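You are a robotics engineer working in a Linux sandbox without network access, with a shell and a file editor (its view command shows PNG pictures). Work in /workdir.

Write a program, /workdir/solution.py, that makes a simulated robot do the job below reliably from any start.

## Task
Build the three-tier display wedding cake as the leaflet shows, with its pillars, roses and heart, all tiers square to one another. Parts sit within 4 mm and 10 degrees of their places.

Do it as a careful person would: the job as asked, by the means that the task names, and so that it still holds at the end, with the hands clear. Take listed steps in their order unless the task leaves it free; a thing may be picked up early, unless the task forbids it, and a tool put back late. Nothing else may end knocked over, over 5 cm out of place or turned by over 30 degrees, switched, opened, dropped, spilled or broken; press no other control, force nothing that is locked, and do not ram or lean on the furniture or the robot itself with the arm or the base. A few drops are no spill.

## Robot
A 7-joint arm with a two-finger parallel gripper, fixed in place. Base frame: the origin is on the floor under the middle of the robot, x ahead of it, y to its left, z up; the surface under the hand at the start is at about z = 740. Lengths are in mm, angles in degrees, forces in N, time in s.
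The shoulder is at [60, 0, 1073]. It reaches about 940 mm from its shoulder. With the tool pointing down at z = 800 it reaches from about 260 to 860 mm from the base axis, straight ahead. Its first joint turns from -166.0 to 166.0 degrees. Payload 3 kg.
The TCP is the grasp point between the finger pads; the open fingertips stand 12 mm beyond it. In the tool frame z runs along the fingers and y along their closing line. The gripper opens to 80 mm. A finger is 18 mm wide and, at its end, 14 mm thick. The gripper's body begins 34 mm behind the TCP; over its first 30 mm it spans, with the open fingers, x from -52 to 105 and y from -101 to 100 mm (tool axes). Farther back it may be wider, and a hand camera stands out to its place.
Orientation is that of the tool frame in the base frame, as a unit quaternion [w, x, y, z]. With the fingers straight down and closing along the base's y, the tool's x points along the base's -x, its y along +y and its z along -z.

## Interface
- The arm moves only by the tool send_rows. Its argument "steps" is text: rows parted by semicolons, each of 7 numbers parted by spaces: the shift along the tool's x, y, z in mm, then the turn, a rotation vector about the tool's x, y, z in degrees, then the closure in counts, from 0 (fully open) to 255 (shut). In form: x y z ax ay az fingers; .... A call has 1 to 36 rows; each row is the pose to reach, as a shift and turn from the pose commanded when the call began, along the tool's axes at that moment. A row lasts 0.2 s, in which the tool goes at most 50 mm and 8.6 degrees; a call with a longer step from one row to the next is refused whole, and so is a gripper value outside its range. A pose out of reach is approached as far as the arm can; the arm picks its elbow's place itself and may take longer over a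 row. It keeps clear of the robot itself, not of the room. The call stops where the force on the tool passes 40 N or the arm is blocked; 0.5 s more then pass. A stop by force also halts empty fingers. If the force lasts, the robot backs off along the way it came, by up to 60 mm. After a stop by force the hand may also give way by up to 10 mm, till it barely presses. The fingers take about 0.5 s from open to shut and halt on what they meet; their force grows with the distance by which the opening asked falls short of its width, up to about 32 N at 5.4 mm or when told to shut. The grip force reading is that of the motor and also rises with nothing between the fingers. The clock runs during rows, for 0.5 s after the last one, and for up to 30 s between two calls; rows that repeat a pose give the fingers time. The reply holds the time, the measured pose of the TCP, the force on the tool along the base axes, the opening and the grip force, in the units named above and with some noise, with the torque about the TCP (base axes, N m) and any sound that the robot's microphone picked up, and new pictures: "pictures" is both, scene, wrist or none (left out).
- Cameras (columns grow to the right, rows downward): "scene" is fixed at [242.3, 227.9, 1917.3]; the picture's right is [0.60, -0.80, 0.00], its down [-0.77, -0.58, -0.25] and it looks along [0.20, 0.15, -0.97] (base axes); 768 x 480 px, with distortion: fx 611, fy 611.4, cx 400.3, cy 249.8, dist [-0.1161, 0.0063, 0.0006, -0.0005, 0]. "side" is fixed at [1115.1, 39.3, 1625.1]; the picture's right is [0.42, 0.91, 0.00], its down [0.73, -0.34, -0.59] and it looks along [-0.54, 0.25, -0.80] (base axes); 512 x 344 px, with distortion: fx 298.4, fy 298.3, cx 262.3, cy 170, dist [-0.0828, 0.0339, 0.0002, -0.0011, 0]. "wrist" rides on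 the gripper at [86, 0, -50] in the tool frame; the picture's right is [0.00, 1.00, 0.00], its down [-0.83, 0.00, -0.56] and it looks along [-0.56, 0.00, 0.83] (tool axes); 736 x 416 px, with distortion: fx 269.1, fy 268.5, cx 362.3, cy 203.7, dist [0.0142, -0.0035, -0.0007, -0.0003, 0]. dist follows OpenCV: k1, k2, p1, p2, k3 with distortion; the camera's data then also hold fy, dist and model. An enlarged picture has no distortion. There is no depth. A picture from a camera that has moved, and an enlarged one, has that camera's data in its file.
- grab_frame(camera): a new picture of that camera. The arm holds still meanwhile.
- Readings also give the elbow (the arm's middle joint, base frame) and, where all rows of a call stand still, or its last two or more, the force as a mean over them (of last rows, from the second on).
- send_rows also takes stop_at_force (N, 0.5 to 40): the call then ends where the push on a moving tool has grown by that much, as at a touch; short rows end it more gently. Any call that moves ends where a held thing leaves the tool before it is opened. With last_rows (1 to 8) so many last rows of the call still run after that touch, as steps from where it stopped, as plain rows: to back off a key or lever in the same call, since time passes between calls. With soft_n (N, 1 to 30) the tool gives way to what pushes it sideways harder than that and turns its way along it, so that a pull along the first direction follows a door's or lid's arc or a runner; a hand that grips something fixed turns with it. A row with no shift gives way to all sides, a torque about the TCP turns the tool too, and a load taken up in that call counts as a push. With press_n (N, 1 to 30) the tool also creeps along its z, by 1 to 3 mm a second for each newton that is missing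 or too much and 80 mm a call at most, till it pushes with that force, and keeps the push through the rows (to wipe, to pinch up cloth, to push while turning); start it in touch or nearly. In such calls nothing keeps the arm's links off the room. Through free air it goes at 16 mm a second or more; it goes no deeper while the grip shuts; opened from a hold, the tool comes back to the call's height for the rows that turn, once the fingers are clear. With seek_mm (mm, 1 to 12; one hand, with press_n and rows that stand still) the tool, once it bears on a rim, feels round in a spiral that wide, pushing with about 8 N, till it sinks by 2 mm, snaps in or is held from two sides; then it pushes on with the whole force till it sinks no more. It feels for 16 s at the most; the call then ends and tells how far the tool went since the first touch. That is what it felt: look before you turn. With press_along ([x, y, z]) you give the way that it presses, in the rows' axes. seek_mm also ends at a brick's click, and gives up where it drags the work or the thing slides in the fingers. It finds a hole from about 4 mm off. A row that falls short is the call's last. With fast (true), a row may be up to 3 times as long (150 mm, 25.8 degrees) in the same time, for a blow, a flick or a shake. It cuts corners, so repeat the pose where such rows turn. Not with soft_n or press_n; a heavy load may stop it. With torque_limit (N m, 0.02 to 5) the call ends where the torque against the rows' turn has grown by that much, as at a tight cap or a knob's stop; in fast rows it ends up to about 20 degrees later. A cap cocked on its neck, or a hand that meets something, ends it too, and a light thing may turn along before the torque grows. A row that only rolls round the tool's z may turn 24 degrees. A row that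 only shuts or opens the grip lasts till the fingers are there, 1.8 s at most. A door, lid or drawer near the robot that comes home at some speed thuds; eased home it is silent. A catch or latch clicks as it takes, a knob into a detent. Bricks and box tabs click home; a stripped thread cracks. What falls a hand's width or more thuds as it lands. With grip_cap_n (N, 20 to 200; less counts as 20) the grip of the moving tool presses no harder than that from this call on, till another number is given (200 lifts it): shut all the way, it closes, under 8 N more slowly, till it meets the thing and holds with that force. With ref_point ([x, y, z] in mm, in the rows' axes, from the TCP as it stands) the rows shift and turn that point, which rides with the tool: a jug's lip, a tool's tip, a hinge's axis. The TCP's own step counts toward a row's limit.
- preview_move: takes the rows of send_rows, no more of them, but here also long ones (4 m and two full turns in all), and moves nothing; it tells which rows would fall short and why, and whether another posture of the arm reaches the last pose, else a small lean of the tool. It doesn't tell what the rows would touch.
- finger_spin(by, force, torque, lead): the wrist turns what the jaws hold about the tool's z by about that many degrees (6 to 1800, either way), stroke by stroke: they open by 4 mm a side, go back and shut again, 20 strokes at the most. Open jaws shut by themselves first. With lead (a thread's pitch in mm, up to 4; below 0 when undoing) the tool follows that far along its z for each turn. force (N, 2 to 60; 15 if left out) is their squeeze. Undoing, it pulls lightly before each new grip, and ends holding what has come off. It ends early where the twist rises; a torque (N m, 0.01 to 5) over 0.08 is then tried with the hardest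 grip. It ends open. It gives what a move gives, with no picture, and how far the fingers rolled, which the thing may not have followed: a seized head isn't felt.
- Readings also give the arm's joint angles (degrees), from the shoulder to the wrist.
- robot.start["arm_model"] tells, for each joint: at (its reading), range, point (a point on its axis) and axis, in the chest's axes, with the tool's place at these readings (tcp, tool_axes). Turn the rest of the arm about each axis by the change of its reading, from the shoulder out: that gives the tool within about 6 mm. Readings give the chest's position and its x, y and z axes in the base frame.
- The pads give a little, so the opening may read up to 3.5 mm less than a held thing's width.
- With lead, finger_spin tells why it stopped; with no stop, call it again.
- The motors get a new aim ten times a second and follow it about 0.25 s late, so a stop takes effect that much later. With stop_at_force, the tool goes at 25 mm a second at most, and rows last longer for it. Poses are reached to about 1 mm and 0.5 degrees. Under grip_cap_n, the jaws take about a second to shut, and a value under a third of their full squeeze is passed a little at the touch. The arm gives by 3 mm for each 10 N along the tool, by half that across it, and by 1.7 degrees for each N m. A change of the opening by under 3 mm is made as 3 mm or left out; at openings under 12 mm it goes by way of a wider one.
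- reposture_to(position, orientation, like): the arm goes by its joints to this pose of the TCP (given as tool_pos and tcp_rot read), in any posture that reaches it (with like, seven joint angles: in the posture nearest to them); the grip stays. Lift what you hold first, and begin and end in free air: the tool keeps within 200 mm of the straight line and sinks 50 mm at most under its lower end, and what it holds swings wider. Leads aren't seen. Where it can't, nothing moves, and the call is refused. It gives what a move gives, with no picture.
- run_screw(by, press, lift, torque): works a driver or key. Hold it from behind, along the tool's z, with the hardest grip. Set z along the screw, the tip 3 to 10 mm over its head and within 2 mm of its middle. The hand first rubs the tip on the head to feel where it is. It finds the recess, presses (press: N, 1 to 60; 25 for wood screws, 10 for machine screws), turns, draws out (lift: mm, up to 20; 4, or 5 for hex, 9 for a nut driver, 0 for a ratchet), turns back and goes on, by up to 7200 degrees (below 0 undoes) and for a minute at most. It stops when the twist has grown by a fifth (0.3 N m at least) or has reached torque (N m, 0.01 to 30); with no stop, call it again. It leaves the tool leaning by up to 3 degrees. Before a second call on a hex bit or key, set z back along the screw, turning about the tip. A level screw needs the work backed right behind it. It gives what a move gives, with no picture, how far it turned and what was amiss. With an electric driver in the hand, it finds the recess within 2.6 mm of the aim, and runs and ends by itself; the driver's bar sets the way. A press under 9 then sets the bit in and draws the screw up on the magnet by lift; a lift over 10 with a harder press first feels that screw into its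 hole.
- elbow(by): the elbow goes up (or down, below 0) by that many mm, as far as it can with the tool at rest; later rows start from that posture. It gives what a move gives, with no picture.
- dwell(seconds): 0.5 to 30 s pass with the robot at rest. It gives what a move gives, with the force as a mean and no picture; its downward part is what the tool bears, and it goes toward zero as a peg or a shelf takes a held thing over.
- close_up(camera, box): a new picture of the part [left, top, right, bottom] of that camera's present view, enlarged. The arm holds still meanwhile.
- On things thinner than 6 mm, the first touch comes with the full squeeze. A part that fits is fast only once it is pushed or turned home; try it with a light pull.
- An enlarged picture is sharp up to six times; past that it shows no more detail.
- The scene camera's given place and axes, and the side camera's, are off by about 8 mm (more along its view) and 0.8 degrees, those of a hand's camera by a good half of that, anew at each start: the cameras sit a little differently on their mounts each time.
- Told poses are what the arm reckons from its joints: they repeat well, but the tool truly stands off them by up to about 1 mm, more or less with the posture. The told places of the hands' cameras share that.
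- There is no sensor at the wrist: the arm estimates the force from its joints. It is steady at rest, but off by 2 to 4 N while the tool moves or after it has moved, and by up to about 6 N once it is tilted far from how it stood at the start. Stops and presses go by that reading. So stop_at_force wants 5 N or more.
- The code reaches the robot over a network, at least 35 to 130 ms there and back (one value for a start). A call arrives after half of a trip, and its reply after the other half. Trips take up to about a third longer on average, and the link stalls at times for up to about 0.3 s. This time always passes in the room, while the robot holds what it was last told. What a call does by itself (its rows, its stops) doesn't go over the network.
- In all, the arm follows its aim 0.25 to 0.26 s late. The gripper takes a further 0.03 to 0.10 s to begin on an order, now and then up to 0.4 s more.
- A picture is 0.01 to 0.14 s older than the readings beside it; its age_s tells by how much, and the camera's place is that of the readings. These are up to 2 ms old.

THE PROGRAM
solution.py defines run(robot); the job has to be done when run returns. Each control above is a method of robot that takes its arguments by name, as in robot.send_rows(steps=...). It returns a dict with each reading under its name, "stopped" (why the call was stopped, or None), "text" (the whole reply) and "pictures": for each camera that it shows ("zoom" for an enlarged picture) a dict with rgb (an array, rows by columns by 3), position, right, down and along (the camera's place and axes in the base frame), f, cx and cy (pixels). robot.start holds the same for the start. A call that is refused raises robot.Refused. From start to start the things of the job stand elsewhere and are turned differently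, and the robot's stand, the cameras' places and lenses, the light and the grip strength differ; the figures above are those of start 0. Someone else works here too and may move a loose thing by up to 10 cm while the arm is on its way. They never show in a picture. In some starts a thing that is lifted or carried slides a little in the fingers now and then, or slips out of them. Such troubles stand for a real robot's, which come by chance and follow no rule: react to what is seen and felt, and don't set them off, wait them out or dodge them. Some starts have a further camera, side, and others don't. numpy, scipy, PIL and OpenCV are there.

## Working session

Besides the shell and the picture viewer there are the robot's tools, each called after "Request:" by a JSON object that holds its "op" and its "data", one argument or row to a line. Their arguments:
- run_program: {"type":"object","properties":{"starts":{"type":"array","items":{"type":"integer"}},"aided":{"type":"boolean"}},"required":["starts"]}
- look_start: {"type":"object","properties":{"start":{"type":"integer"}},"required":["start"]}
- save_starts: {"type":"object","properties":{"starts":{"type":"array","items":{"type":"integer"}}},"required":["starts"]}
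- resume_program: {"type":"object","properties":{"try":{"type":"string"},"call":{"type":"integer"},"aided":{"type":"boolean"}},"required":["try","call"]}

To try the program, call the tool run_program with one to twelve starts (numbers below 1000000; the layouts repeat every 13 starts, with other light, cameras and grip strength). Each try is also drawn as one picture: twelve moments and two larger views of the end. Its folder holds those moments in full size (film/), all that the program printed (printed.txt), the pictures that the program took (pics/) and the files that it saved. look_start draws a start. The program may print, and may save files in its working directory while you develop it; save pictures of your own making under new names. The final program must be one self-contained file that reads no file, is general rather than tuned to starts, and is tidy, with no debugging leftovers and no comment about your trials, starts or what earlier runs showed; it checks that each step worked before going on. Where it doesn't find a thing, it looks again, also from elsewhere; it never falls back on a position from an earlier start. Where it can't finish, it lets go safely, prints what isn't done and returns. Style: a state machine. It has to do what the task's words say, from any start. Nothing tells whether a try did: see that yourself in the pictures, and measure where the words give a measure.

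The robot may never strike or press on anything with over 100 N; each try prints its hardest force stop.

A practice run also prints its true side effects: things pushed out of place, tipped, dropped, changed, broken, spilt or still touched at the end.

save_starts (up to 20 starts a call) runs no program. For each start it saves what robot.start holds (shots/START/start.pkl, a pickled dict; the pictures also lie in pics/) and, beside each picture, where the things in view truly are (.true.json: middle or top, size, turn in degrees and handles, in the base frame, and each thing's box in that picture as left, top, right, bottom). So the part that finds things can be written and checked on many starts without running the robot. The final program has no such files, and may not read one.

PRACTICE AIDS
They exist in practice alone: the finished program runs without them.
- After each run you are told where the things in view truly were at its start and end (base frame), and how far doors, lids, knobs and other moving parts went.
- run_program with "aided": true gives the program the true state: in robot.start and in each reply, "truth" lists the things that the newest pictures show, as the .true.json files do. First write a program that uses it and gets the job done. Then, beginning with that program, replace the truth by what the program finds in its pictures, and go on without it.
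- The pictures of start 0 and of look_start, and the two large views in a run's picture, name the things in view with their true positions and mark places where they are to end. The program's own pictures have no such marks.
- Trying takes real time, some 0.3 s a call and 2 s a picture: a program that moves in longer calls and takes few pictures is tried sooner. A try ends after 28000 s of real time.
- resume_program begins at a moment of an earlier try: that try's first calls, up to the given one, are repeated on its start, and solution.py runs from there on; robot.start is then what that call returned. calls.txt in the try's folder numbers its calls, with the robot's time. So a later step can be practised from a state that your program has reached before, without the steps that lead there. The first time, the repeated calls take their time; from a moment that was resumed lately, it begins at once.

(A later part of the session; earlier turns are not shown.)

```bash
cd /workdir && ls && wc -l src/* && cat dev/tr.py dev/log.py && cat lib.py && cat t.py && cat rackdata.py
```

```text
cal.pkl
cal0.py
cal1.py
dev
dg.sh
dims.py
ed.py
ends.py
lib.py
m2.py
m3.py
meas.py
mk.sh
mont.py
pics
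rackdata.py
rosedata.py
runs
shots
sm.py
solution.py
src
start0
summ.py
t.py
t2.py
v
world.py
  372 src/a_geom.py
  311 src/b_vision.py
  210 src/c_arm.py
  410 src/d_bench.py
  216 src/e_plan.py
  297 src/f_job.py
 1816 total
for n in ('find_large','inspect','spots','locate','confirm'): _trace(Bench,n)
for n in ('find_loose',): _trace(globals(),n)
_fit=fit
def fit(thing,views,others,spread,reaches=(3,1.5,.8),frame=None):
    r=_fit(thing,views,others,spread,reaches,frame)
    if LOG.get('tag') not in ('survey',) and len(views)<=3:
        d=inverse(frame if frame is not None else shift(*thing.middle)); m=d@r[0]@inverse(thing.pose)@inverse(d)
        dbg('   fit',thing.kind.name,_short(views),'hand' if frame is not None else '','share %.2f'%r[1],'d',m[:3,3],rotation_vector(m))
    return r
def _state(name):
    f=getattr(Builder,name)
    def g(self):
        LOG['tag']=name; dbg('==',name,_short(self.part) if name in('locate',) else '')
        try: r=f(self)
        except Exception as e: dbg('   TROUBLE',repr(e)); raise
        finally: LOG['things']=_dump(self.bench)
        if name=='survey': [dbg('     ',_short(t),_short(t.seat)) for t in self.bench.things[2:]]; _save()
        if name=='locate': dbg('   pick',hand_state(self.pick.tool),'cost %.1f'%self.pick.cost,'grip',self.pick.grip.point)
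        if name=='grasp': dbg('   opening',self.arm.opening,'hold',self.hold[:3,3],self.hold[:3,2])
        if name=='carry': dbg('   placing',hand_state(self.placing.tool),'cost %.1f'%self.placing.cost,_short(self.placing.seat))
        if name=='set_down': dbg('   left %.1f'%self.height_left(),(self.aim()-self.arm.pose)[:3,3],self.arm.force,self.arm.opening)
        if name=='verify' and self.part.seat: m=inverse(self.part.seat.pose)@self.part.pose; dbg('   seated',m[:3,3],tilt(m))
        return r
    setattr(Builder,name,g)
for s in State:
    if s is not State.DONE: _state(s.name.lower())
MOST_TROUBLES=int(8)
def run(robot):
    LOG['start']={k:v for k,v in robot.start.items() if k!='pictures'}
    try: Builder(_Counted(robot)).run()
    finally: _save()


import pickle as _pk, time as _tm
np.set_printoptions(precision=2,suppress=True,linewidth=200)
LOG=dict(views=[],events=[])
def pp(T): return '%s yaw %.1f tilt %.1f'%(T[:3,3],bearing(T[:3,0]),tilt(T))
_dbg=open('debug.txt','w') if __name__!='solution' or True else None
def dbg(*a): print('[%d v%d cpu%.0f]'%(LOG.get('calls',0),len(LOG['views']),_tm.process_time()),*a,file=_dbg,flush=True)
def _dump(b): return [(t.kind.name,t.pose.copy(),(t.seat.holder.kind.name,t.seat.point) if t.seat else None) for t in b.things]
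_pic=Bench.picture
def _picture(self,points=None):
    v=_pic(self,points); v.index=len(LOG['views']); LOG['bench']=None
    LOG['views'].append(dict(told=v.told,pose=v.pose,f=v.focal[0],tool=self.arm.pose,opening=self.arm.opening,tag=LOG.get('tag'),things=[(t.kind.name,t.pose.copy()) for t in self.things],joints=self.arm.joints))
    LOG['cal']=(self.offset,self.mount,self.mount_error); LOG['tint']=self.table_tint
    return v
Bench.picture=_picture
def _save(): _pk.dump(LOG,open('log.pkl','wb'))
def _short(x):
    if isinstance(x,Thing): return '<%s %s>'%(x.kind.name,pp(x.pose))
    if isinstance(x,Kind): return x.name
    if isinstance(x,View): return 'v%s'%getattr(x,'index','?')
    if isinstance(x,np.ndarray): return pp(x) if x.shape==(4,4) else str(x) if x.size<10 else 'arr'
    if isinstance(x,(list,tuple)): return '['+', '.join(_short(y) for y in x[:7])+']' if not (len(x)>2 and isinstance(x[0],Thing)) else '..'
    if isinstance(x,float): return '%.2f'%x
    if isinstance(x,(Bench,Arm)): return ''
    if isinstance(x,Seat): return 'seat(%s,%s)'%(x.holder.kind.name,x.point)
    return str(x)[:80]
def _trace(owner,name):
    f=owner[name] if isinstance(owner,dict) else getattr(owner,name)
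    def g(*a,**k):
        s=', '.join(_short(x) for x in a)
        try: r=f(*a,**k)
        except Trouble as e: dbg(name,s,'TROUBLE',e); raise
        dbg(name,s,'->',_short(r)); return r
    if isinstance(owner,dict): owner[name]=g
    else: setattr(owner,name,g)
class _Counted:
    def __init__(s,r): s._r=r; s.start=r.start; s.Refused=r.Refused
    def __getattr__(s,n):
        f=getattr(s._r,n)
        def g(**k):
            LOG['calls']=LOG.get('calls',0)+1; r=f(**k)
            if r.get('stopped'): dbg("STOP",n,r["stopped"][:70],r.get('tool_pos'),r.get('ft_force'))
            return r
        return g
_settle=Arm.settle
def _s(self,goal):
    _settle(self,goal); m=inverse(self.pose)@goal
    if length(m[:3,3])>.35 or length(rotation_vector(m))>.3: dbg('   settle miss',(goal-self.pose)[:3,3],rotation_vector(m))
_sk=Arm.seek
def _s3(self):
    p=self.pose; _sk(self); dbg('   seek',(self.pose-p)[:3,3])
Arm.seek=_s3
_ss=Bench.sight_seat
def _s2(self,seat,views):
    r=_ss(self,seat,views); dbg('   seat seen off by',(r-seat.pose)[:3,3]); return r
Bench.sight_seat=_s2
import glob,pickle,sys,time
exec(''.join(open(f).read() for f in sorted(glob.glob('/workdir/src/*.py'))))
np.set_printoptions(precision=2,suppress=True,linewidth=170)
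CAL=pickle.load(open('/workdir/cal.pkl','rb'))
def oldviews(run,s):
    L=pickle.load(open(f'/workdir/runs/{run}/log.pkl','rb')); out=[]
    for e in L:
        if e.get('cam')=='wrist':
            T=shift(*e['p']); T[:3,:3]=e['R']
            v=View(e['P'],Thing(fingers(round(e['w'])),T)); v.pose=v.told@shift(*CAL[s][4:7])@turn(*CAL[s][7:10]); v.tag=e['tag']; v.e=e; out.append(v)
    return out,L
def draw(v,things,others=(),sc=1,allsol=False,col=(0,255,255)):
    im=cv2.resize(v.rgb,None,fx=sc,fy=sc,interpolation=cv2.INTER_CUBIC) if sc!=1 else v.rgb.copy()
    for t in things:
        if allsol:
            for s in t.kind.solids:
                for r in s.rings:
                    W=transform(t.pose,r)
                    if ((W-v.eye)@v.pose[:3,2]>5).all(): cv2.polylines(im,[np.int32((v.project(W)+.5)*sc*16-8)],True,col,1,cv2.LINE_AA,4)
        else:
            P=v.outline(t,[o for o in others if o is not t])[:,:3]
            for p in v.project(transform(t.pose,P)): cv2.circle(im,tuple(np.int32((p+.5)*sc*16-8)),14,col,-1,cv2.LINE_AA,4)
    return im
def crop(v,im,X,half,out=360,sc=1):
    c=(v.project(np.array(X,float))+.5)*sc-.5; h=half*v.pixels_per_mm(np.array(X,float))*sc; k=out/2/h
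    return cv2.warpAffine(im,np.array([[k,0,out/2-k*c[0]],[0,k,out/2-k*c[1]]]),(out,out),flags=cv2.INTER_AREA if k<1 else cv2.INTER_LINEAR)
def sheet(ims,cols=2,f='/workdir/v/m.png'):
    H=max(i.shape[0] for i in ims);W=max(i.shape[1] for i in ims); o=np.zeros((H*-(-len(ims)//cols),W*cols,3),np.uint8)
    for k,i in enumerate(ims): o[k//cols*H:k//cols*H+i.shape[0],k%cols*W:k%cols*W+i.shape[1]]=i
    cv2.imwrite(f,o[...,::-1])
def pp(T): return '%s yaw %.2f tilt %.2f'%(T[:3,3],bearing(T[:3,0]),tilt(T))
import json,os
KINDS={k.name:k for k in list(globals().values()) if isinstance(k,Kind)}
def runviews(run,sel=None):
    d=glob.glob(f'/workdir/runs/{run}*')[0] if not os.path.isdir(f'/workdir/runs/{run}') else f'/workdir/runs/{run}'
    LOG=pickle.load(open(d+'/log.pkl','rb'))
    fs=[f for f in sorted(glob.glob(d+'/pics/*.json'),key=lambda f:int(os.path.basename(f).split('_')[0])) if not os.path.basename(f).startswith('000') and 'true' not in f and 'side' not in f and 'scene' not in f]
    js=[(f,json.load(open(f))) for f in fs]; out=[]; k=0
    for i,e in enumerate(LOG['views']):
        while k<len(js) and not (abs(np.array(js[k][1]['position'])-e['told'][:3,3]).max()<.06 and abs(js[k][1]['f']-e['f'])<.06): k+=1
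        if k==len(js): break
        f,j=js[k]; k+=1
        if sel is not None and not (sel(e) if callable(sel) else i in sel): continue
        j['rgb']=cv2.imread(f[:-4]+'png')[...,::-1].copy()
        v=View(j,Thing(fingers(round(e['opening'])),e['tool'])); v.tag=e['tag']; v.e=e; v.index=i
        v.things=[Thing(KINDS[n],T) for n,T in e['things']]
        if 'cal' in LOG: v.pose=shift(*-LOG['cal'][0])@v.told@LOG['cal'][2]
        out.append(v)
    return out,LOG
def bench_of(run,things=None):
    LOG=pickle.load(open(f'/workdir/runs/{run}/log.pkl','rb')); n=int(run.split('start')[1])%13
    class R: start=pickle.load(open(f'/workdir/shots/{n}/start.pkl','rb'))
    if 'start' in LOG: R.start.update(LOG['start'])
    b=Bench(R,Arm(R)); b.offset,b.mount,b.mount_error=LOG['cal']; b.table_tint=LOG['tint']
    items=things or LOG.get('things') or [(n,P,None) for n,P in LOG['views'][-1]['things']]
    b.things=[Thing(KINDS[n],P) for n,P,_ in items]
    if b.all(RACK): b.seats+=[Seat(k,b.one(RACK),p) for k,p in RACK_HOLES]
    for k,h,P in STEPS:
        if b.all(h): b.seats+=[Seat(k,b.one(h),p) for p in P]
    for t,(n,P,s) in zip(b.things,items):
        if s: t.seat=[x for x in b.seats if x.holder.kind.name==s[0] and x.point==s[1] and x.kind is t.kind][0]
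    return b
from rackdata import *
for r,V,C,T,P in list(surveys())[::2]:
    table=T[0].pose; out=r; O=[t for t in T if t.kind is not RACK and not t.kind.colours]
    F=find_level(RACK,V,table,(1200,720),2.5,np.arange(-45,45,3))
    p,s=best_fit(RACK,F,V,O[:3],STANDING,(6,3,1.5))
    fits=[fit(Thing(PILLAR_CAPS,p@turn(z=y)),V+C,[],STANDING,(6,3,1.5)) for y in QUARTERS]
    q,s2=max(fits,key=lambda f:np.nan_to_num(f[1])); H=np.array([x for k,x in RACK_HOLES])
    print(r,'%.2f'%s,np.array([f[1] for f in fits]),(inverse(P)@q)[:3,3],'%.2f'%bearing((inverse(P)@q)[:3,0]),(inverse(q)@p)[:2,3],'%.2f'%bearing((inverse(q)@nearest_quarter(p,q))[:3,0]))
from lib import *
import re
def true_rack(n):
    J=json.load(open(glob.glob(f'/workdir/shots/{n%13}/pics/*scene*.true.json')[0])); J=J if isinstance(J,list) else J['things']
    lp=np.array([t['centre'] for t in J if t['name']=='long pillar']); sp=np.array([t['centre'] for t in J if t['name']=='short pillar'])
    y=unit((lp.mean(0)-sp.mean(0))*[1,1,0]); return shift(*(lp.mean(0)-96*y)[:2],740)@turn(z=bearing(y)-90)
def surveys():
    for d in sorted(glob.glob('/workdir/runs/01[145]_*')):
        r=d.split('/')[-1]
        if r in('011_start10','015_start44'): continue
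        V,L=runviews(r,[0,1,2,8,9,10,11,12,13])
        yield r,V[:6],V[6:],V[-1].things,true_rack(int(r.split('start')[1]))
```

```bash
cd /workdir && cat src/a_geom.py src/b_vision.py
```

```text
"""Builds the three-tier display cake of the leaflet.

Every part has a small solid model.  The models are fitted to the edges in the hand
camera's pictures, and the same models keep the hand clear of everything on the table.
A state machine takes the parts through locate, grasp, carry, set down and verify.
Lengths are in mm and angles in degrees; poses are 4 x 4 matrices in the base frame.
"""
from collections import Counter
from dataclasses import dataclass, field
from enum import Enum, auto
from functools import cached_property, lru_cache
from itertools import product, takewhile
from operator import itemgetter

import cv2
import numpy as np
from scipy.optimize import least_squares
from scipy.spatial.transform import Rotation


# ---------------------------------------------------------------------------- geometry

def shift(x=0.0, y=0.0, z=0.0):
    pose = np.eye(4)
    pose[:3, 3] = x, y, z
    return pose


def turn(x=0.0, y=0.0, z=0.0):
    """The pose of a rotation vector."""
    pose = np.eye(4)
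    pose[:3, :3] = cv2.Rodrigues(np.radians(np.array([x, y, z], float)))[0]
    return pose


def rotation_vector(pose):
    return Rotation.from_matrix(pose[:3, :3]).as_rotvec(degrees=True)


def inverse(pose):
    result = np.eye(4)
    result[:3, :3] = pose[:3, :3].T
    result[:3, 3] = -pose[:3, 3] @ pose[:3, :3]
    return result


def transform(pose, points):
    return np.asarray(points) @ pose[:3, :3].T + pose[:3, 3]


def placed(pose, position):
    """The pose's orientation at another position."""
    result = pose.copy()
    result[:3, 3] = position
    return result


def length(vectors):
    return np.linalg.norm(vectors, axis=-1)


def unit(vectors):
    return vectors / np.maximum(length(vectors), 1e-9)[..., None]


def angle_between(a, b):
    return np.degrees(np.arccos(np.clip(unit(np.asarray(a)) @ unit(np.asarray(b)), -1, 1)))


def bearing(vector):
    return np.degrees(np.arctan2(vector[1], vector[0]))


def tilt(pose):
    return angle_between(pose[:3, 2], UP)


def swing(a, b):
    """The shortest rotation that takes direction a to direction b."""
    axis = np.cross(a, b)
    return turn(*(unit(axis) if length(axis) > 1e-9 else np.array([1.0, 0, 0])) * angle_between(a, b))


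def along_loop(corners, spacing):
    """Evenly spaced points of a closed polygon, and its direction at each."""
    sides = np.roll(corners, -1, 0) - corners
    ends = np.cumsum(length(sides))
    count = max(int(ends[-1] / spacing), 8)
    run = (np.arange(count) + 0.5) * ends[-1] / count
    side = np.searchsorted(ends, run)
    way = unit(sides[side])
    return corners[side] + sides[side] - way * (ends[side] - run)[:, None], way


def bunches(points):
    """The points in bunches of near neighbours, all of one size."""
    if len(points) <= BUNCH:
        return np.resize(points, (1, BUNCH, 3))
    order = points[:, np.ptp(points, axis=0).argmax()].argsort()
    return np.vstack([bunches(points[half]) for half in np.array_split(order, 2)])


BUNCH = 26
FIRST = itemgetter(0)
UP = np.array([0.0, 0.0, 1.0])
DOWNWARD = np.diag([-1.0, 1.0, -1.0, 1.0])


# ------------------------------------------------------------------------------ models

class Solid:
    """A convex piece: a rectangle (or a point) with a rim whose width changes along z.

    The profile lists (z, rim).  With one entry the piece is a flat mark, such as the mouth
    of a hole.  The colour names how its outline stands out; None means it is not fitted.
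    """

    def __init__(self, colour, profile, half=(0, 0), frame=np.eye(4)):
        self.colour, self.half, self.frame, self.back = colour, np.array(half, float), frame, inverse(frame)
        self.z, self.rim = np.array(profile, float).T
        self.flat = len(self.z) == 1
        angles = np.radians(np.arange(4.5, 360, 9))
        ways = np.stack([np.cos(angles), np.sin(angles)], 1)
        self.rings = [transform(frame, np.c_[np.sign(ways) * half + ways * rim * 1.002, np.full(len(ways), z)])
                      for z, rim in profile]
        self.corners = np.vstack(self.rings)
        self.middle = self.corners.mean(0)
        self.radius = length(self.corners - self.middle).max()

    def distance(self, points):
        x, y, z = transform(self.back, points).T
        x, y = abs(x) - self.half[0], abs(y) - self.half[1]
        side = np.hypot(np.maximum(x, 0), np.maximum(y, 0)) + np.minimum(np.maximum(x, y), 0)
        side -= np.interp(z, self.z, self.rim)
        end = np.maximum(self.z[0] - z, z - self.z[-1])
        return np.hypot(np.maximum(side, 0), np.maximum(end, 0)) + np.minimum(np.maximum(side, end), 0)

    def skin(self, spacing):
        """Points all over the surface."""
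        size = 2 * (self.half + self.rim.max())
        steps = [np.linspace(-s / 2, s / 2, int(s / spacing) + 2) for s in size]
        heights = np.linspace(self.z[0], self.z[-1], int(np.ptp(self.z) / spacing) + 2)
        points = transform(self.frame, np.stack(np.meshgrid(*steps, heights[[0, -1]]), -1).reshape(-1, 3))
        rings = np.array(self.rings)
        walls = [along_loop(np.apply_along_axis(lambda c: np.interp(z, self.z, c), 0, rings), spacing)[0]
                 for z in heights]
        return np.vstack([points[self.distance(points) < 0.5]] + walls)


def disc(colour, diameter, low, high, frame=np.eye(4)):
    return Solid(colour, [(low, diameter / 2), (high, diameter / 2)], frame=frame)


def box(x, y, z, colour=None, corner=0.5, frame=np.eye(4)):
    return Solid(colour, [(z[0], corner), (z[1], corner)], (np.ptp(x) / 2 - corner, np.ptp(y) / 2 - corner),
                 frame @ shift(np.mean(x), np.mean(y)))


def block(side, low, high, corner, colour=None):
    return box((-side / 2, side / 2), (-side / 2, side / 2), (low, high), colour, corner)


def face(colour, width, depth, z, corner, frame=np.eye(4)):
    return Solid(colour, [(z, corner)], (width / 2 - corner, depth / 2 - corner), frame)


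def holes(diameter, places, z):
    return [Solid("dark", [(z, diameter / 2)], frame=shift(x, y)) for x, y in places]


def peg(colour, diameter, depth):
    return Solid(colour, [(-depth, diameter / 2 - 1.5), (1.5 - depth, diameter / 2), (0, diameter / 2)])


def corners_at(offset):
    return [(offset, offset), (-offset, offset), (-offset, -offset), (offset, -offset)]


def sides_at(offset):
    return [(0, offset), (-offset, 0), (offset, 0), (0, -offset)]


@dataclass(eq=False)
class Grip:
    """Where a part is pinched.  The roll is that of the closing line from the part's y, the
    slant that of the fingers from the part's axis (above 0 the camera's side is up), and the rise
    how much higher they may hold.  A grip by the ends closes along the axis."""
    point: tuple
    width: float
    rolls: tuple = tuple(range(0, 360, 15))
    most_slant: float = 180
    best_slant: float = 0
    most_rise: float = 11
    by_ends: bool = False
    cost: float = 0


@dataclass(eq=False)
class Kind:
    """A sort of thing.  Its origin is the middle of the face that it is seated on."""
    name: str
    solids: list
    grips: list = field(default_factory=list)
    depth: float = 0          # how far it goes into, or onto, its seat
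    square: bool = False      # whether its turn about z matters
    rests: tuple = (0,)       # the tilts at which it lies on a level surface
    colours: tuple = ()       # what it is picked out by, if it is small
    most_lean: float = 60     # how far the hand may lean with it

    def __post_init__(self):
        self.body = [solid for solid in self.solids if not solid.flat]
        self.corners = np.vstack([solid.corners for solid in self.solids])
        self.middle = (self.corners.min(0) + self.corners.max(0)) / 2
        self.radius = length(self.corners - self.middle).max()

    @cached_property
    def skin(self):
        return bunches(np.vstack([solid.skin(8) for solid in self.body]))


@dataclass(eq=False)
class Thing:
    kind: Kind
    pose: np.ndarray
    seat: object = None       # the seat that it stands in, if any

    @property
    def middle(self):
        return transform(self.pose, self.kind.middle)

    @property
    def corners(self):
        return transform(self.pose, self.kind.corners)

    @property
    def built_in(self):
        return self.seat is not None and self.seat.on_cake

    def distance(self, points):
        local = transform(inverse(self.pose), points)
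        return np.min([solid.distance(local) for solid in self.kind.body], 0)


@dataclass(eq=False)
class Seat:
    """A place for a part on another thing: on the cake, or else in the rack."""
    kind: Kind
    holder: Thing
    point: tuple

    @property
    def pose(self):
        return self.holder.pose @ shift(*self.point)

    @property
    def on_cake(self):
        return self.holder.kind is not RACK


def pillar(name, foot, depth, width, shaft, height, pin):
    solids = [peg("white", foot, depth), disc("white", width, 0, 5), disc(None, shaft + 2, 5, 7),
              Solid("white", [(7, shaft / 2), (height - 7, shaft / 2 - 0.5)]),
              disc(None, shaft + 1, height - 7, height - 5),
              disc("white", width, height - 5, height),
              Solid("white", [(height, pin / 2), (height + 6.5, pin / 2), (height + 9, 1.5)])]
    return Kind(name, solids, [Grip((0, 0, height - 2.5), width), Grip((0, 0, height / 2 - 5), shaft, cost=3)],
                depth, rests=(90,), colours=("white",))


def plate(name, side, thickness, offset, bore, boss, height):
    top = thickness + height
    solids = [block(side, 0, thickness, 6), face("white", side - 0.4, side - 0.4, thickness, 6.5),
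              Solid("white", [(thickness, boss / 2), (top - 2.5, boss / 2), (top, boss / 2 - 2.5)])]
    return Kind(name, solids + holes(bore, corners_at(offset), thickness),
                [Grip((0, 0, thickness + 15), boss, most_slant=30, most_rise=6)], 9, True)


def tier(side, low, high):
    return [Solid(None, [(low, 7), (high - 3.5, 7), (high, 3.5)], (side / 2 - 7,) * 2),
            block(side + 5, low, low + 15, 7), face("white", side - 1.2, side - 1.2, high - 1.5, 7)]


ACROSS = turn(x=90)
QUARTERS = (0, 90, 180, 270)
TABLE_SIZE = 1200, 800

TABLE = Kind("table", [box((-600, 600), (-400, 400), (-40, 0)), face("wood", *TABLE_SIZE, 0, 1)])
WALLS = Kind("walls", [box((-700, -600), (-1200, 500), (-100, 1000)), box((-700, 1200), (400, 500), (-100, 1000)),
                       box((-700, 1200), (150, 400), (350, 1000))])
LEAFLET = Kind("leaflet", [box((-210, 210), (0, 297), (-8, 0), frame=turn(x=60)),
                           face("white", 420, 297, 0, 1, turn(x=60) @ shift(y=148.5))])
MAT = Kind("mat", [block(320, 0, 8, 10), face("teal", 320, 320, 8, 10)], square=True)
RACK = Kind("rack", [block(256, 0, 32, 6, "brown"), face("brown", 256, 256, 32, 6)], square=True)
BOTTOM_TIER = Kind("bottom tier", [block(240, 0, 10, 6)] + tier(190, 10, 74) + holes(15.8, corners_at(69), 74)
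                   + holes(11, sides_at(72), 74), square=True)
MIDDLE_TIER = Kind("middle tier", tier(120, 0, 50) + holes(34.2, [(0, 0)], 50) + holes(13.5, corners_at(40), 50),
                   [Grip((x, y, 44), 45, rolls, most_slant=0, most_rise=0) for (x, y), rolls in
                    zip(sides_at(38), [(0, 180), (90, 270), (90, 270), (0, 180)])], 25, True)
TOP_TIER = Kind("top tier", tier(56, 0, 42) + holes(19.9, [(0, 0)], 42), [Grip((0, 0, 33), 56, QUARTERS, most_slant=30, most_rise=6)], 23, True)
LARGE_PLATE = plate("large plate", 160, 6, 69, 8.4, 30, 25)
SMALL_PLATE = plate("small plate", 100, 5, 40, 7.5, 16, 22.5)
LONG_PILLAR = pillar("long pillar", 12, 25, 21, 16, 62, 7)
SHORT_PILLAR = pillar("short pillar", 10, 20, 19, 14, 48, 6)
SMALL_ROSE = Kind("small rose", [peg("white", 7, 20), disc("green", 26, 0, 3),
                                 Solid("pink", [(3, 10), (8, 15), (14, 16.5), (19, 14), (22, 8)])],
                  [Grip((0, 0, 15), 33, best_slant=-20), Grip((0, 0, 18.5), 33, most_slant=65, best_slant=-20),
                   Grip((0, 0, 1), 42, (0, 180), by_ends=True, cost=3), Grip((0, 0, -12), 7, most_rise=6, cost=3)],
                  20, rests=(90, 180), colours=("pink", "green"))
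LARGE_ROSE = Kind("large rose", [peg("white", 30, 16), disc("green", 38, 0, 3),
                                 Solid("red", [(3, 14), (11, 21), (19, 23), (26, 19), (30, 11)])],
                  [Grip((0, 0, 19), 46, best_slant=-15), Grip((0, 0, 7), 46, (0, 180), by_ends=True, cost=3),
                   Grip((0, 0, -10), 30, most_rise=6, cost=3)],
                  16, rests=(90, 180), colours=("red", "green"))
HEART = Kind("heart", [peg("gold", 16, 14), disc("gold", 25.6, 0, 4.5),
                       disc("gold", 25.6, -4, 4, shift(11.8, 0, 35.4) @ ACROSS),
                       disc("gold", 25.6, -4, 4, shift(-11.8, 0, 35.4) @ ACROSS),
                       box((-14, 14), (-14, 14), (-4, 4), "gold", frame=shift(z=25.4) @ ACROSS @ turn(z=45))],
             [Grip((0, 0, 37), 8, (0, 180)), *(Grip((0, y, 35.4), 49, (90, 270)) for y in (-2.5, 2.5)),
              Grip((0, 0, 2.2), 25.6, (75, 90, 105, 255, 270, 285)),
              Grip((0, 0, 17), 60, (0, 180), by_ends=True, cost=3)],
             14, True, (101.4,), ("gold",), 105)

# The leaflet's steps: the part, what it goes on, and where.
STEPS = [(SMALL_ROSE, BOTTOM_TIER, [(x, y, 74) for x, y in sides_at(72)]),
         (LONG_PILLAR, BOTTOM_TIER, [(x, y, 74) for x, y in corners_at(69)]),
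         (LARGE_PLATE, BOTTOM_TIER, [(0, 0, 74 + 62)]),
         (MIDDLE_TIER, LARGE_PLATE, [(0, 0, 6)]),
         (LARGE_ROSE, MIDDLE_TIER, [(0, 0, 50)]),
         (SHORT_PILLAR, MIDDLE_TIER, [(x, y, 50) for x, y in corners_at(40)]),
         (SMALL_PLATE, MIDDLE_TIER, [(0, 0, 50 + 48)]),
         (TOP_TIER, SMALL_PLATE, [(0, 0, 5)]),
         (HEART, TOP_TIER, [(0, 0, 42)])]
LARGE = (BOTTOM_TIER, LEAFLET, RACK, LARGE_PLATE, MIDDLE_TIER, SMALL_PLATE, TOP_TIER, MAT)
RACK_HOLES = ([(kind, (x, y, 32)) for kind, y in ((LONG_PILLAR, 96), (SHORT_PILLAR, 32), (SMALL_ROSE, -96))
               for x in (-96, -32, 32, 96)] + [(LARGE_ROSE, (-45, -32, 32)), (HEART, (45, -32, 32))])
PILLAR_CAPS = Kind("pillar caps", [disc("white", 2 * cap.rim[0], *cap.z, shift(*point)) for kind, point in RACK_HOLES
                                   if kind in (LONG_PILLAR, SHORT_PILLAR) for cap in kind.solids[-2:-1]])


@lru_cache(maxsize=None)
def fingers(opening):
    """The two fingers, in the tool frame."""
    near = opening / 2
    return Kind("fingers", [box((-width, width), (near, near + thickness), z, frame=side)
                            for side in (turn(), turn(z=180))
                            for width, thickness, z in ((9, 14, (0, 12)), (10, 20, (-14, 0)), (10.5, 28, (-34, -14)))])


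PALM = Kind("palm", [box((-20, 20), (-101, 101), (-50, -34), corner=8), disc(None, 160, -145, -120),
                     box((-31, 31), (-101, 101), (-110, -50), corner=15), box((-52, -28), (-18, 18), (-78, -38)),
                     box((80, 106), (-14, 14), (-75, -43)), box((30, 85), (-12, 12), (-95, -60))])
< truncated lines 352-427 >
....., 0] / smooth[..., 1]),
                                   np.log(smooth[..., 2] / smooth[..., 1])])

    @property
    def eye(self):
        return self.pose[:3, 3]

    def project(self, points, pose=None):
        local = transform(inverse(self.pose if pose is None else pose), points)
        ray = np.clip(local[..., :2] / np.maximum(local[..., 2:], 1), -1.6, 1.6)
        if self.lens is not None:
            k1, k2, p1, p2 = self.lens[:4]
            square = (ray ** 2).sum(-1, keepdims=True)
            ray = ray * (1 + k1 * square + k2 * square ** 2 + 2 * (ray @ [p2, p1])[..., None]) + square * [p2, p1]
        return ray * self.focal + self.centre

    def pixels_per_mm(self, points):
        return self.focal[0] / np.maximum((points - self.eye) @ self.pose[:3, 2], 1)

    def shows(self, pixels, margin=2):
        return ((pixels > margin) & (pixels < self.size - 1 - margin)).all(-1)

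    def sample(self, pixels, image=None):
        image = self.features if image is None else image
        return cv2.remap(image, pixels.astype(np.float32), None, cv2.INTER_LINEAR, borderMode=cv2.BORDER_REPLICATE)

    def heights(self, things):
        """For each pixel, the top of the highest thing or finger that it shows."""
        image = np.zeros(self.rgb.shape[:2], np.float32)
        pieces = [transform(thing.pose, solid.corners) for thing in [*things, *self.hand]
                  if thing.kind not in (TABLE, WALLS) for solid in thing.kind.body]
        for corners in sorted(pieces, key=lambda corners: corners[:, 2].max()):
            hull = cv2.convexHull(np.int32(np.round(self.project(corners))))
            cv2.fillConvexPoly(image, hull, corners[:, 2].max())
        return cv2.dilate(image, np.ones((5, 5)))

    def flatten(self, grid, things=()):
        """The features at the points of a grid, and where no finger or higher thing is in the way."""
        pixels = self.project(grid)
        return self.sample(pixels), self.shows(pixels) & (self.sample(pixels, self.heights(things)) < grid[..., 2])

    def outline(self, thing, others):
        """The thing's visible edge points, a row each: place and direction in its own frame,
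        contrast and roughness."""
        eye = transform(inverse(thing.pose), self.eye)
        rows = [np.zeros((0, 10))]
        for solid in thing.kind.solids:
            if solid.colour is None or solid.flat and unit(eye - solid.middle) @ solid.frame[:3, 2] < 0.2:
                continue
            loop = solid.corners
            if not solid.flat:
                pixels = self.project(transform(thing.pose, loop)).astype(np.float32)
                loop = loop[cv2.convexHull(pixels, clockwise=True, returnPoints=False)[:, 0]]
            points, ways = along_loop(loop, max(1.2, np.ptp(loop, axis=0).max() / 30))
            keep = ~hidden_from(self.eye, transform(thing.pose, points), [thing], solid)
            for other in thing.kind.body:
                if other is not solid and not solid.flat:
                    keep &= other.distance(points) > 0.3
            look = np.tile([*CONTRAST[solid.colour], ROUGHNESS.get(solid.colour, 0)], (len(points), 1))
            rows.append(np.hstack([points, ways, look])[keep])
        rows = np.vstack(rows)
        points = transform(thing.pose, rows[:, :3])
        others = [*others, *(one for one in self.hand if one.kind is not thing.kind)]
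        return rows[self.shows(self.project(points)) & ~hidden_from(self.eye, points, others)]

    def find_edges(self, pose, outline, reach):
        """Looks across the outline for the likeliest edges.  Gives their pixels, their normals,
        their merits from 0 to 1 and the picture's scale at each."""
        points, contrasts = transform(pose, outline[:, :3]), outline[:, None, 6:9]
        pixels, scale = self.project(points), self.pixels_per_mm(points)
        along = unit(self.project(transform(pose, outline[:, :3] + 0.1 * outline[:, 3:6])) - pixels)
        normals = along[:, ::-1] * [-1, 1]
        step = np.maximum(np.maximum(reach, 2 * outline[:, 9]) * scale / 12, 0.35)
        offsets = np.arange(-14, 15)
        lines = pixels[:, None] + normals[:, None] * (step[:, None] * offsets)[..., None]
        sideways = (along * np.maximum(0.4 * scale, 1)[:, None])[:, None]
        profile = np.mean([self.sample(lines + k * sideways) for k in (-1, -0.5, 0, 0.5, 1)], 0)
        change = (profile[:, :-2] - profile[:, 2:]) * np.maximum(1.2 / step, 1)[:, None, None]
        change[..., 0] /= profile[..., 0].mean(1, keepdims=True)
        change[outline[:, 9] > 0, :, 0] *= 0.2
        strength = np.maximum((change * contrasts).sum(2), 0) + 0.5 * length(change)
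        before, here, after = strength[:, :-2], strength[:, 1:-1], strength[:, 2:]
        merit = np.where((here >= before) & (here > after), here / (here + 0.2), 0)
        best = np.argmax(merit * np.exp(-0.5 * (offsets[2:-2] / 8) ** 2), 1)
        before, here, after, merit = (a[np.arange(len(best)), best] for a in (before, here, after, merit))
        between = np.clip(0.5 * (after - before) / np.maximum(2 * here - before - after, 1e-9), -1, 1)
        return pixels + normals * ((offsets[2:-2][best] + between) * step)[:, None], normals, merit, scale


def nudged(pose, change, frame):
    """The pose shifted by change[:3] and turned by change[3:], both in the frame."""
    return frame @ shift(*change[:3]) @ turn(*change[3:6]) @ inverse(frame) @ pose


def fit(thing, views, others, spread, reaches=(3, 1.5, 0.8), frame=None):
    """Fits a thing to the edges in the views, held near its pose by the spread of each of its six
    freedoms (in the frame, or else about its middle); a seventh lets rough outlines swell or shrink.
    Gives the pose and the share of its outline that lies on edges, NaN if too little of it shows."""
    change, spread = np.zeros(7), np.r_[spread, 1.0]
    frame = shift(*thing.middle) if frame is None else frame
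    for reach in reaches:
        trial = Thing(thing.kind, nudged(thing.pose, change, frame))
        outlines = [(view, view.outline(trial, others)) for view in views]
        seen = [(view, outline, *view.find_edges(trial.pose, outline, reach))
                for view, outline in outlines if len(outline) > 5]
        if sum(len(s[1]) for s in seen) < 20:
            return thing.pose, np.nan

        def misses(change):
            pose = nudged(thing.pose, change, frame)
            return np.concatenate([((view.project(transform(pose, outline[:, :3])) - found) * normals).sum(1) / scale
                                   + change[6] * (outline[:, 9] > 0)
                                   for view, outline, found, normals, _, scale in seen])

        merit = np.concatenate([s[4] for s in seen])
        grain = np.concatenate([np.maximum(np.maximum(reach / 5, s[1][:, 9]), 0.5 / s[5]) for s in seen])
        miss = base = misses(change)
        slopes, start = np.stack([(misses(change + 0.01 * step) - base) / 0.01 for step in np.eye(7)], 1), change
        for widen in (4, 2, 1, 1, 1, 1):
            weight = merit / ((widen * grain) ** 2 + miss ** 2) * min(1, 60 * len(seen) / len(miss))
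            change = start + np.linalg.solve(slopes.T * weight @ slopes + np.diag(spread ** -2),
                                             -slopes.T * weight @ base - start / spread ** 2)
            miss = base + slopes @ (change - start)
    worth = np.concatenate([np.where(s[1][:, 9] > 0, 0.4, 1) for s in seen])
    return nudged(thing.pose, change, frame), float(np.average((merit > 0.2) & (abs(miss) < 2.5 * grain), weights=worth))


def level_grid(area, size, cell):
    """Points that cover a level rectangle about the pose area."""
    x, y = np.meshgrid(*(np.arange(-side / 2, side / 2, cell) for side in size))
    return transform(area, np.stack([x, y, np.zeros_like(x)], -1)).astype(np.float32)


def find_level(kind, views, area, size, cell, turns):
    """Matches a kind's flat marks all over a rectangle of its support: the best few scores with their poses."""
    marks = [solid for solid in kind.solids if solid.flat]
    height = marks[0].corners[:, 2].min()
    grid = level_grid(area @ shift(z=height), size, cell)
    slopes, count = np.zeros((2, *grid.shape[:2]), np.float32), np.zeros(grid.shape[:2], np.float32)
    for view in views:
        image, counts = view.flatten(grid)
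        image[..., 0] = np.log(image[..., 0])
        image = cv2.GaussianBlur(image @ np.float32(CONTRAST[marks[0].colour]), (0, 0), 1.2)
        slope = np.array(np.gradient(image)[::-1])
        slopes += counts * slope / (np.hypot(*slope) + 0.02)
        count += counts
    slopes /= count + 0.5
    points, normals = [], []
    for mark in marks:
        point, way = along_loop(mark.corners, cell)
        level = point[:, 2] < height + 2
        points.append(point[level])
        normals.append(np.cross(UP, way[level]) * (-1 if mark.colour == "dark" else 1))
    points, normals = np.vstack(points), np.vstack(normals)
    reach = int(length(points[:, :2]).max() / cell) + 1
    best, yaws = np.zeros_like(count), np.zeros_like(count)
    for yaw in turns:
        columns, rows = np.round(transform(turn(z=yaw), points)[:, :2] / cell).astype(int).T + reach
        score = 0
        for slope, part in zip(slopes, transform(turn(z=yaw), normals).T):
            kernel = np.zeros((2 * reach + 1,) * 2, np.float32)
            np.add.at(kernel, (rows, columns), part / len(points))
            score = score + cv2.filter2D(slope, -1, kernel, borderType=cv2.BORDER_CONSTANT)
        yaws[score > best], best = yaw, np.maximum(best, score)
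    return [(score, placed(area @ turn(z=yaws[peak]), grid[peak] - height * UP))
            for score, peak in peaks(best, grid, 6 * cell, 4)]


def peaks(scores, grid, spacing, count):
    """The highest scores on a grid that lie so far apart, each with its index."""
    for _ in range(count):
        peak = np.unravel_index(scores.argmax(), scores.shape)
        yield float(scores[peak]), peak
        scores = scores * (length(grid[..., :2] - grid[peak][:2]) > spacing)


def best_fit(kind, found, views, others, spread, reaches):
    """Of the scored poses, the one that a kind fits best, and its share of edges.  The smaller
    the kind, the more easily it scores by chance."""
    best = 0, None, 0
    for score, pose in found:
        if score > max(0.2 + 13 / kind.radius, 0.6 * max(found, key=FIRST)[0]):
            pose, share = fit(Thing(kind, pose), views, others, spread, reaches)
            best = max(best, (np.nan_to_num(share) + score, pose, share), key=FIRST)
    return best[1:]


def match(kind, views, others, table_tint, poses, offsets):
    """Scores a part's colours and outline in each of the poses (all with the same middle),
    shifted by each of the offsets.  A perfect match in all views scores about 1."""
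    middle = transform(poses[0], kind.middle)
    solids = [solid for solid in kind.body if solid.colour]
    colours = sorted({solid.colour for solid in solids})
    cell = kind.radius / 24
    slack = int(1.3 * length(offsets).max() / cell) + 2
    scores, area = np.zeros((len(poses), len(offsets))), 0
    for view in views:
        plane = placed(view.pose, middle)
        back, depth = inverse(view.pose), (middle - view.eye) @ view.pose[:3, 2]

        def cells(points):
            local = transform(back, points)
            return (local[..., :2] * depth / local[..., 2:] - transform(back, middle)[:2]) / cell

        grid = level_grid(plane, [(64 + 2 * slack) * cell] * 2, cell)
        pixels = view.project(grid)
        blur = max(0.4 * cell * view.pixels_per_mm(middle), 0.3)
        image = view.sample(pixels, cv2.GaussianBlur(view.features, (0, 0), blur))
        image[..., 0] = np.log(image[..., 0])
        edges = length(np.hypot(*np.gradient(image, axis=(0, 1))))
        edges = cv2.GaussianBlur(edges / (edges + 0.04), (0, 0), 0.7)
        layers = np.dstack([likeness(image[..., 1:] - table_tint, colour) for colour in colours]
                           + [2 * (edges - edges.mean())])
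        higher = [thing for thing in others if thing.corners[:, 2].max() > middle[2]]
        lifted = (grid + 12 * unit(view.eye - grid)).reshape(-1, 3)
        layers[hidden_from(view.eye, lifted, [*higher, *view.hand]).reshape(grid.shape[:2]) | ~view.shows(pixels)] = 0
        columns, rows = np.clip(np.round(cells(middle + offsets)).astype(int) + slack, 0, 2 * slack).T
        for index, pose in enumerate(poses):
            labels, rise = np.zeros((64, 64), np.uint8), transform(inverse(pose), view.eye)[2]
            for solid in sorted(solids, key=lambda solid: -abs(solid.middle[2] - rise)):
                hull = cv2.convexHull(np.int32(16 * (cells(transform(pose, solid.corners)) + 32)))
                cv2.fillConvexPoly(labels, hull, 1 + colours.index(solid.colour), shift=4)
            rim = (labels > 0) & (cv2.erode(labels, np.ones((2, 2))) == 0)
            template = np.dstack([labels == 1 + k for k in range(len(colours))] + [rim]).astype(np.float32)
            scores[index] += cv2.matchTemplate(layers.astype(np.float32), template, cv2.TM_CCORR)[rows, columns]
            area += np.count_nonzero(labels) / len(poses)
    return scores / area


def lattice(reach, step):
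    """Points of a cubic grid within a ball."""
    line = np.arange(-(reach // step), reach // step + 1) * step
    points = np.stack(np.meshgrid(line, line, line), -1).reshape(-1, 3)
    return points[length(points) <= reach]


def find_loose(kind, views, others, table_tint, near):
    """The pose of a small part that lies any way round near a point, its match and its share of edges."""
    rank = np.arange(160) + 0.5
    poses = [turn(z=137.508 * k) @ turn(y=np.degrees(np.arccos(1 - k / 80))) @ turn(z=roll)
             for k in rank for roll in (range(0, 180, 36) if kind.square else [0])]
    offsets = lattice(kind.radius, kind.radius / 12)
    tweaks = [turn(*way) for way in lattice(12, 6 if kind.square else 4.5) if kind.square or way[2] == 0]
    centred = shift(*-kind.middle)
    scores = match(kind, views, others, table_tint, [shift(*near) @ pose @ centred for pose in poses], offsets)
    results = []
    for index in np.argsort(-scores.max(1)):
        if all(angle_between(poses[index][:3, 2], other[0][:3, 2]) > 35 for other in results):
            middle, fine = near + offsets[scores[index].argmax()], lattice(kind.radius / 6, kind.radius / 24)
            trials = [shift(*middle) @ poses[index] @ tweak @ centred for tweak in tweaks]
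            score = match(kind, views, others, table_tint, trials, fine)
            trial, offset = np.unravel_index(score.argmax(), score.shape)
            pose, share = fit(Thing(kind, shift(*fine[offset]) @ trials[trial]), views, others, (2, 2, 2, 6, 6, 6))
            results.append((pose, score.max(), np.nan_to_num(share)))
            if len(results) == 3:
                break
    return max(results, key=lambda result: result[1] + result[2])
```

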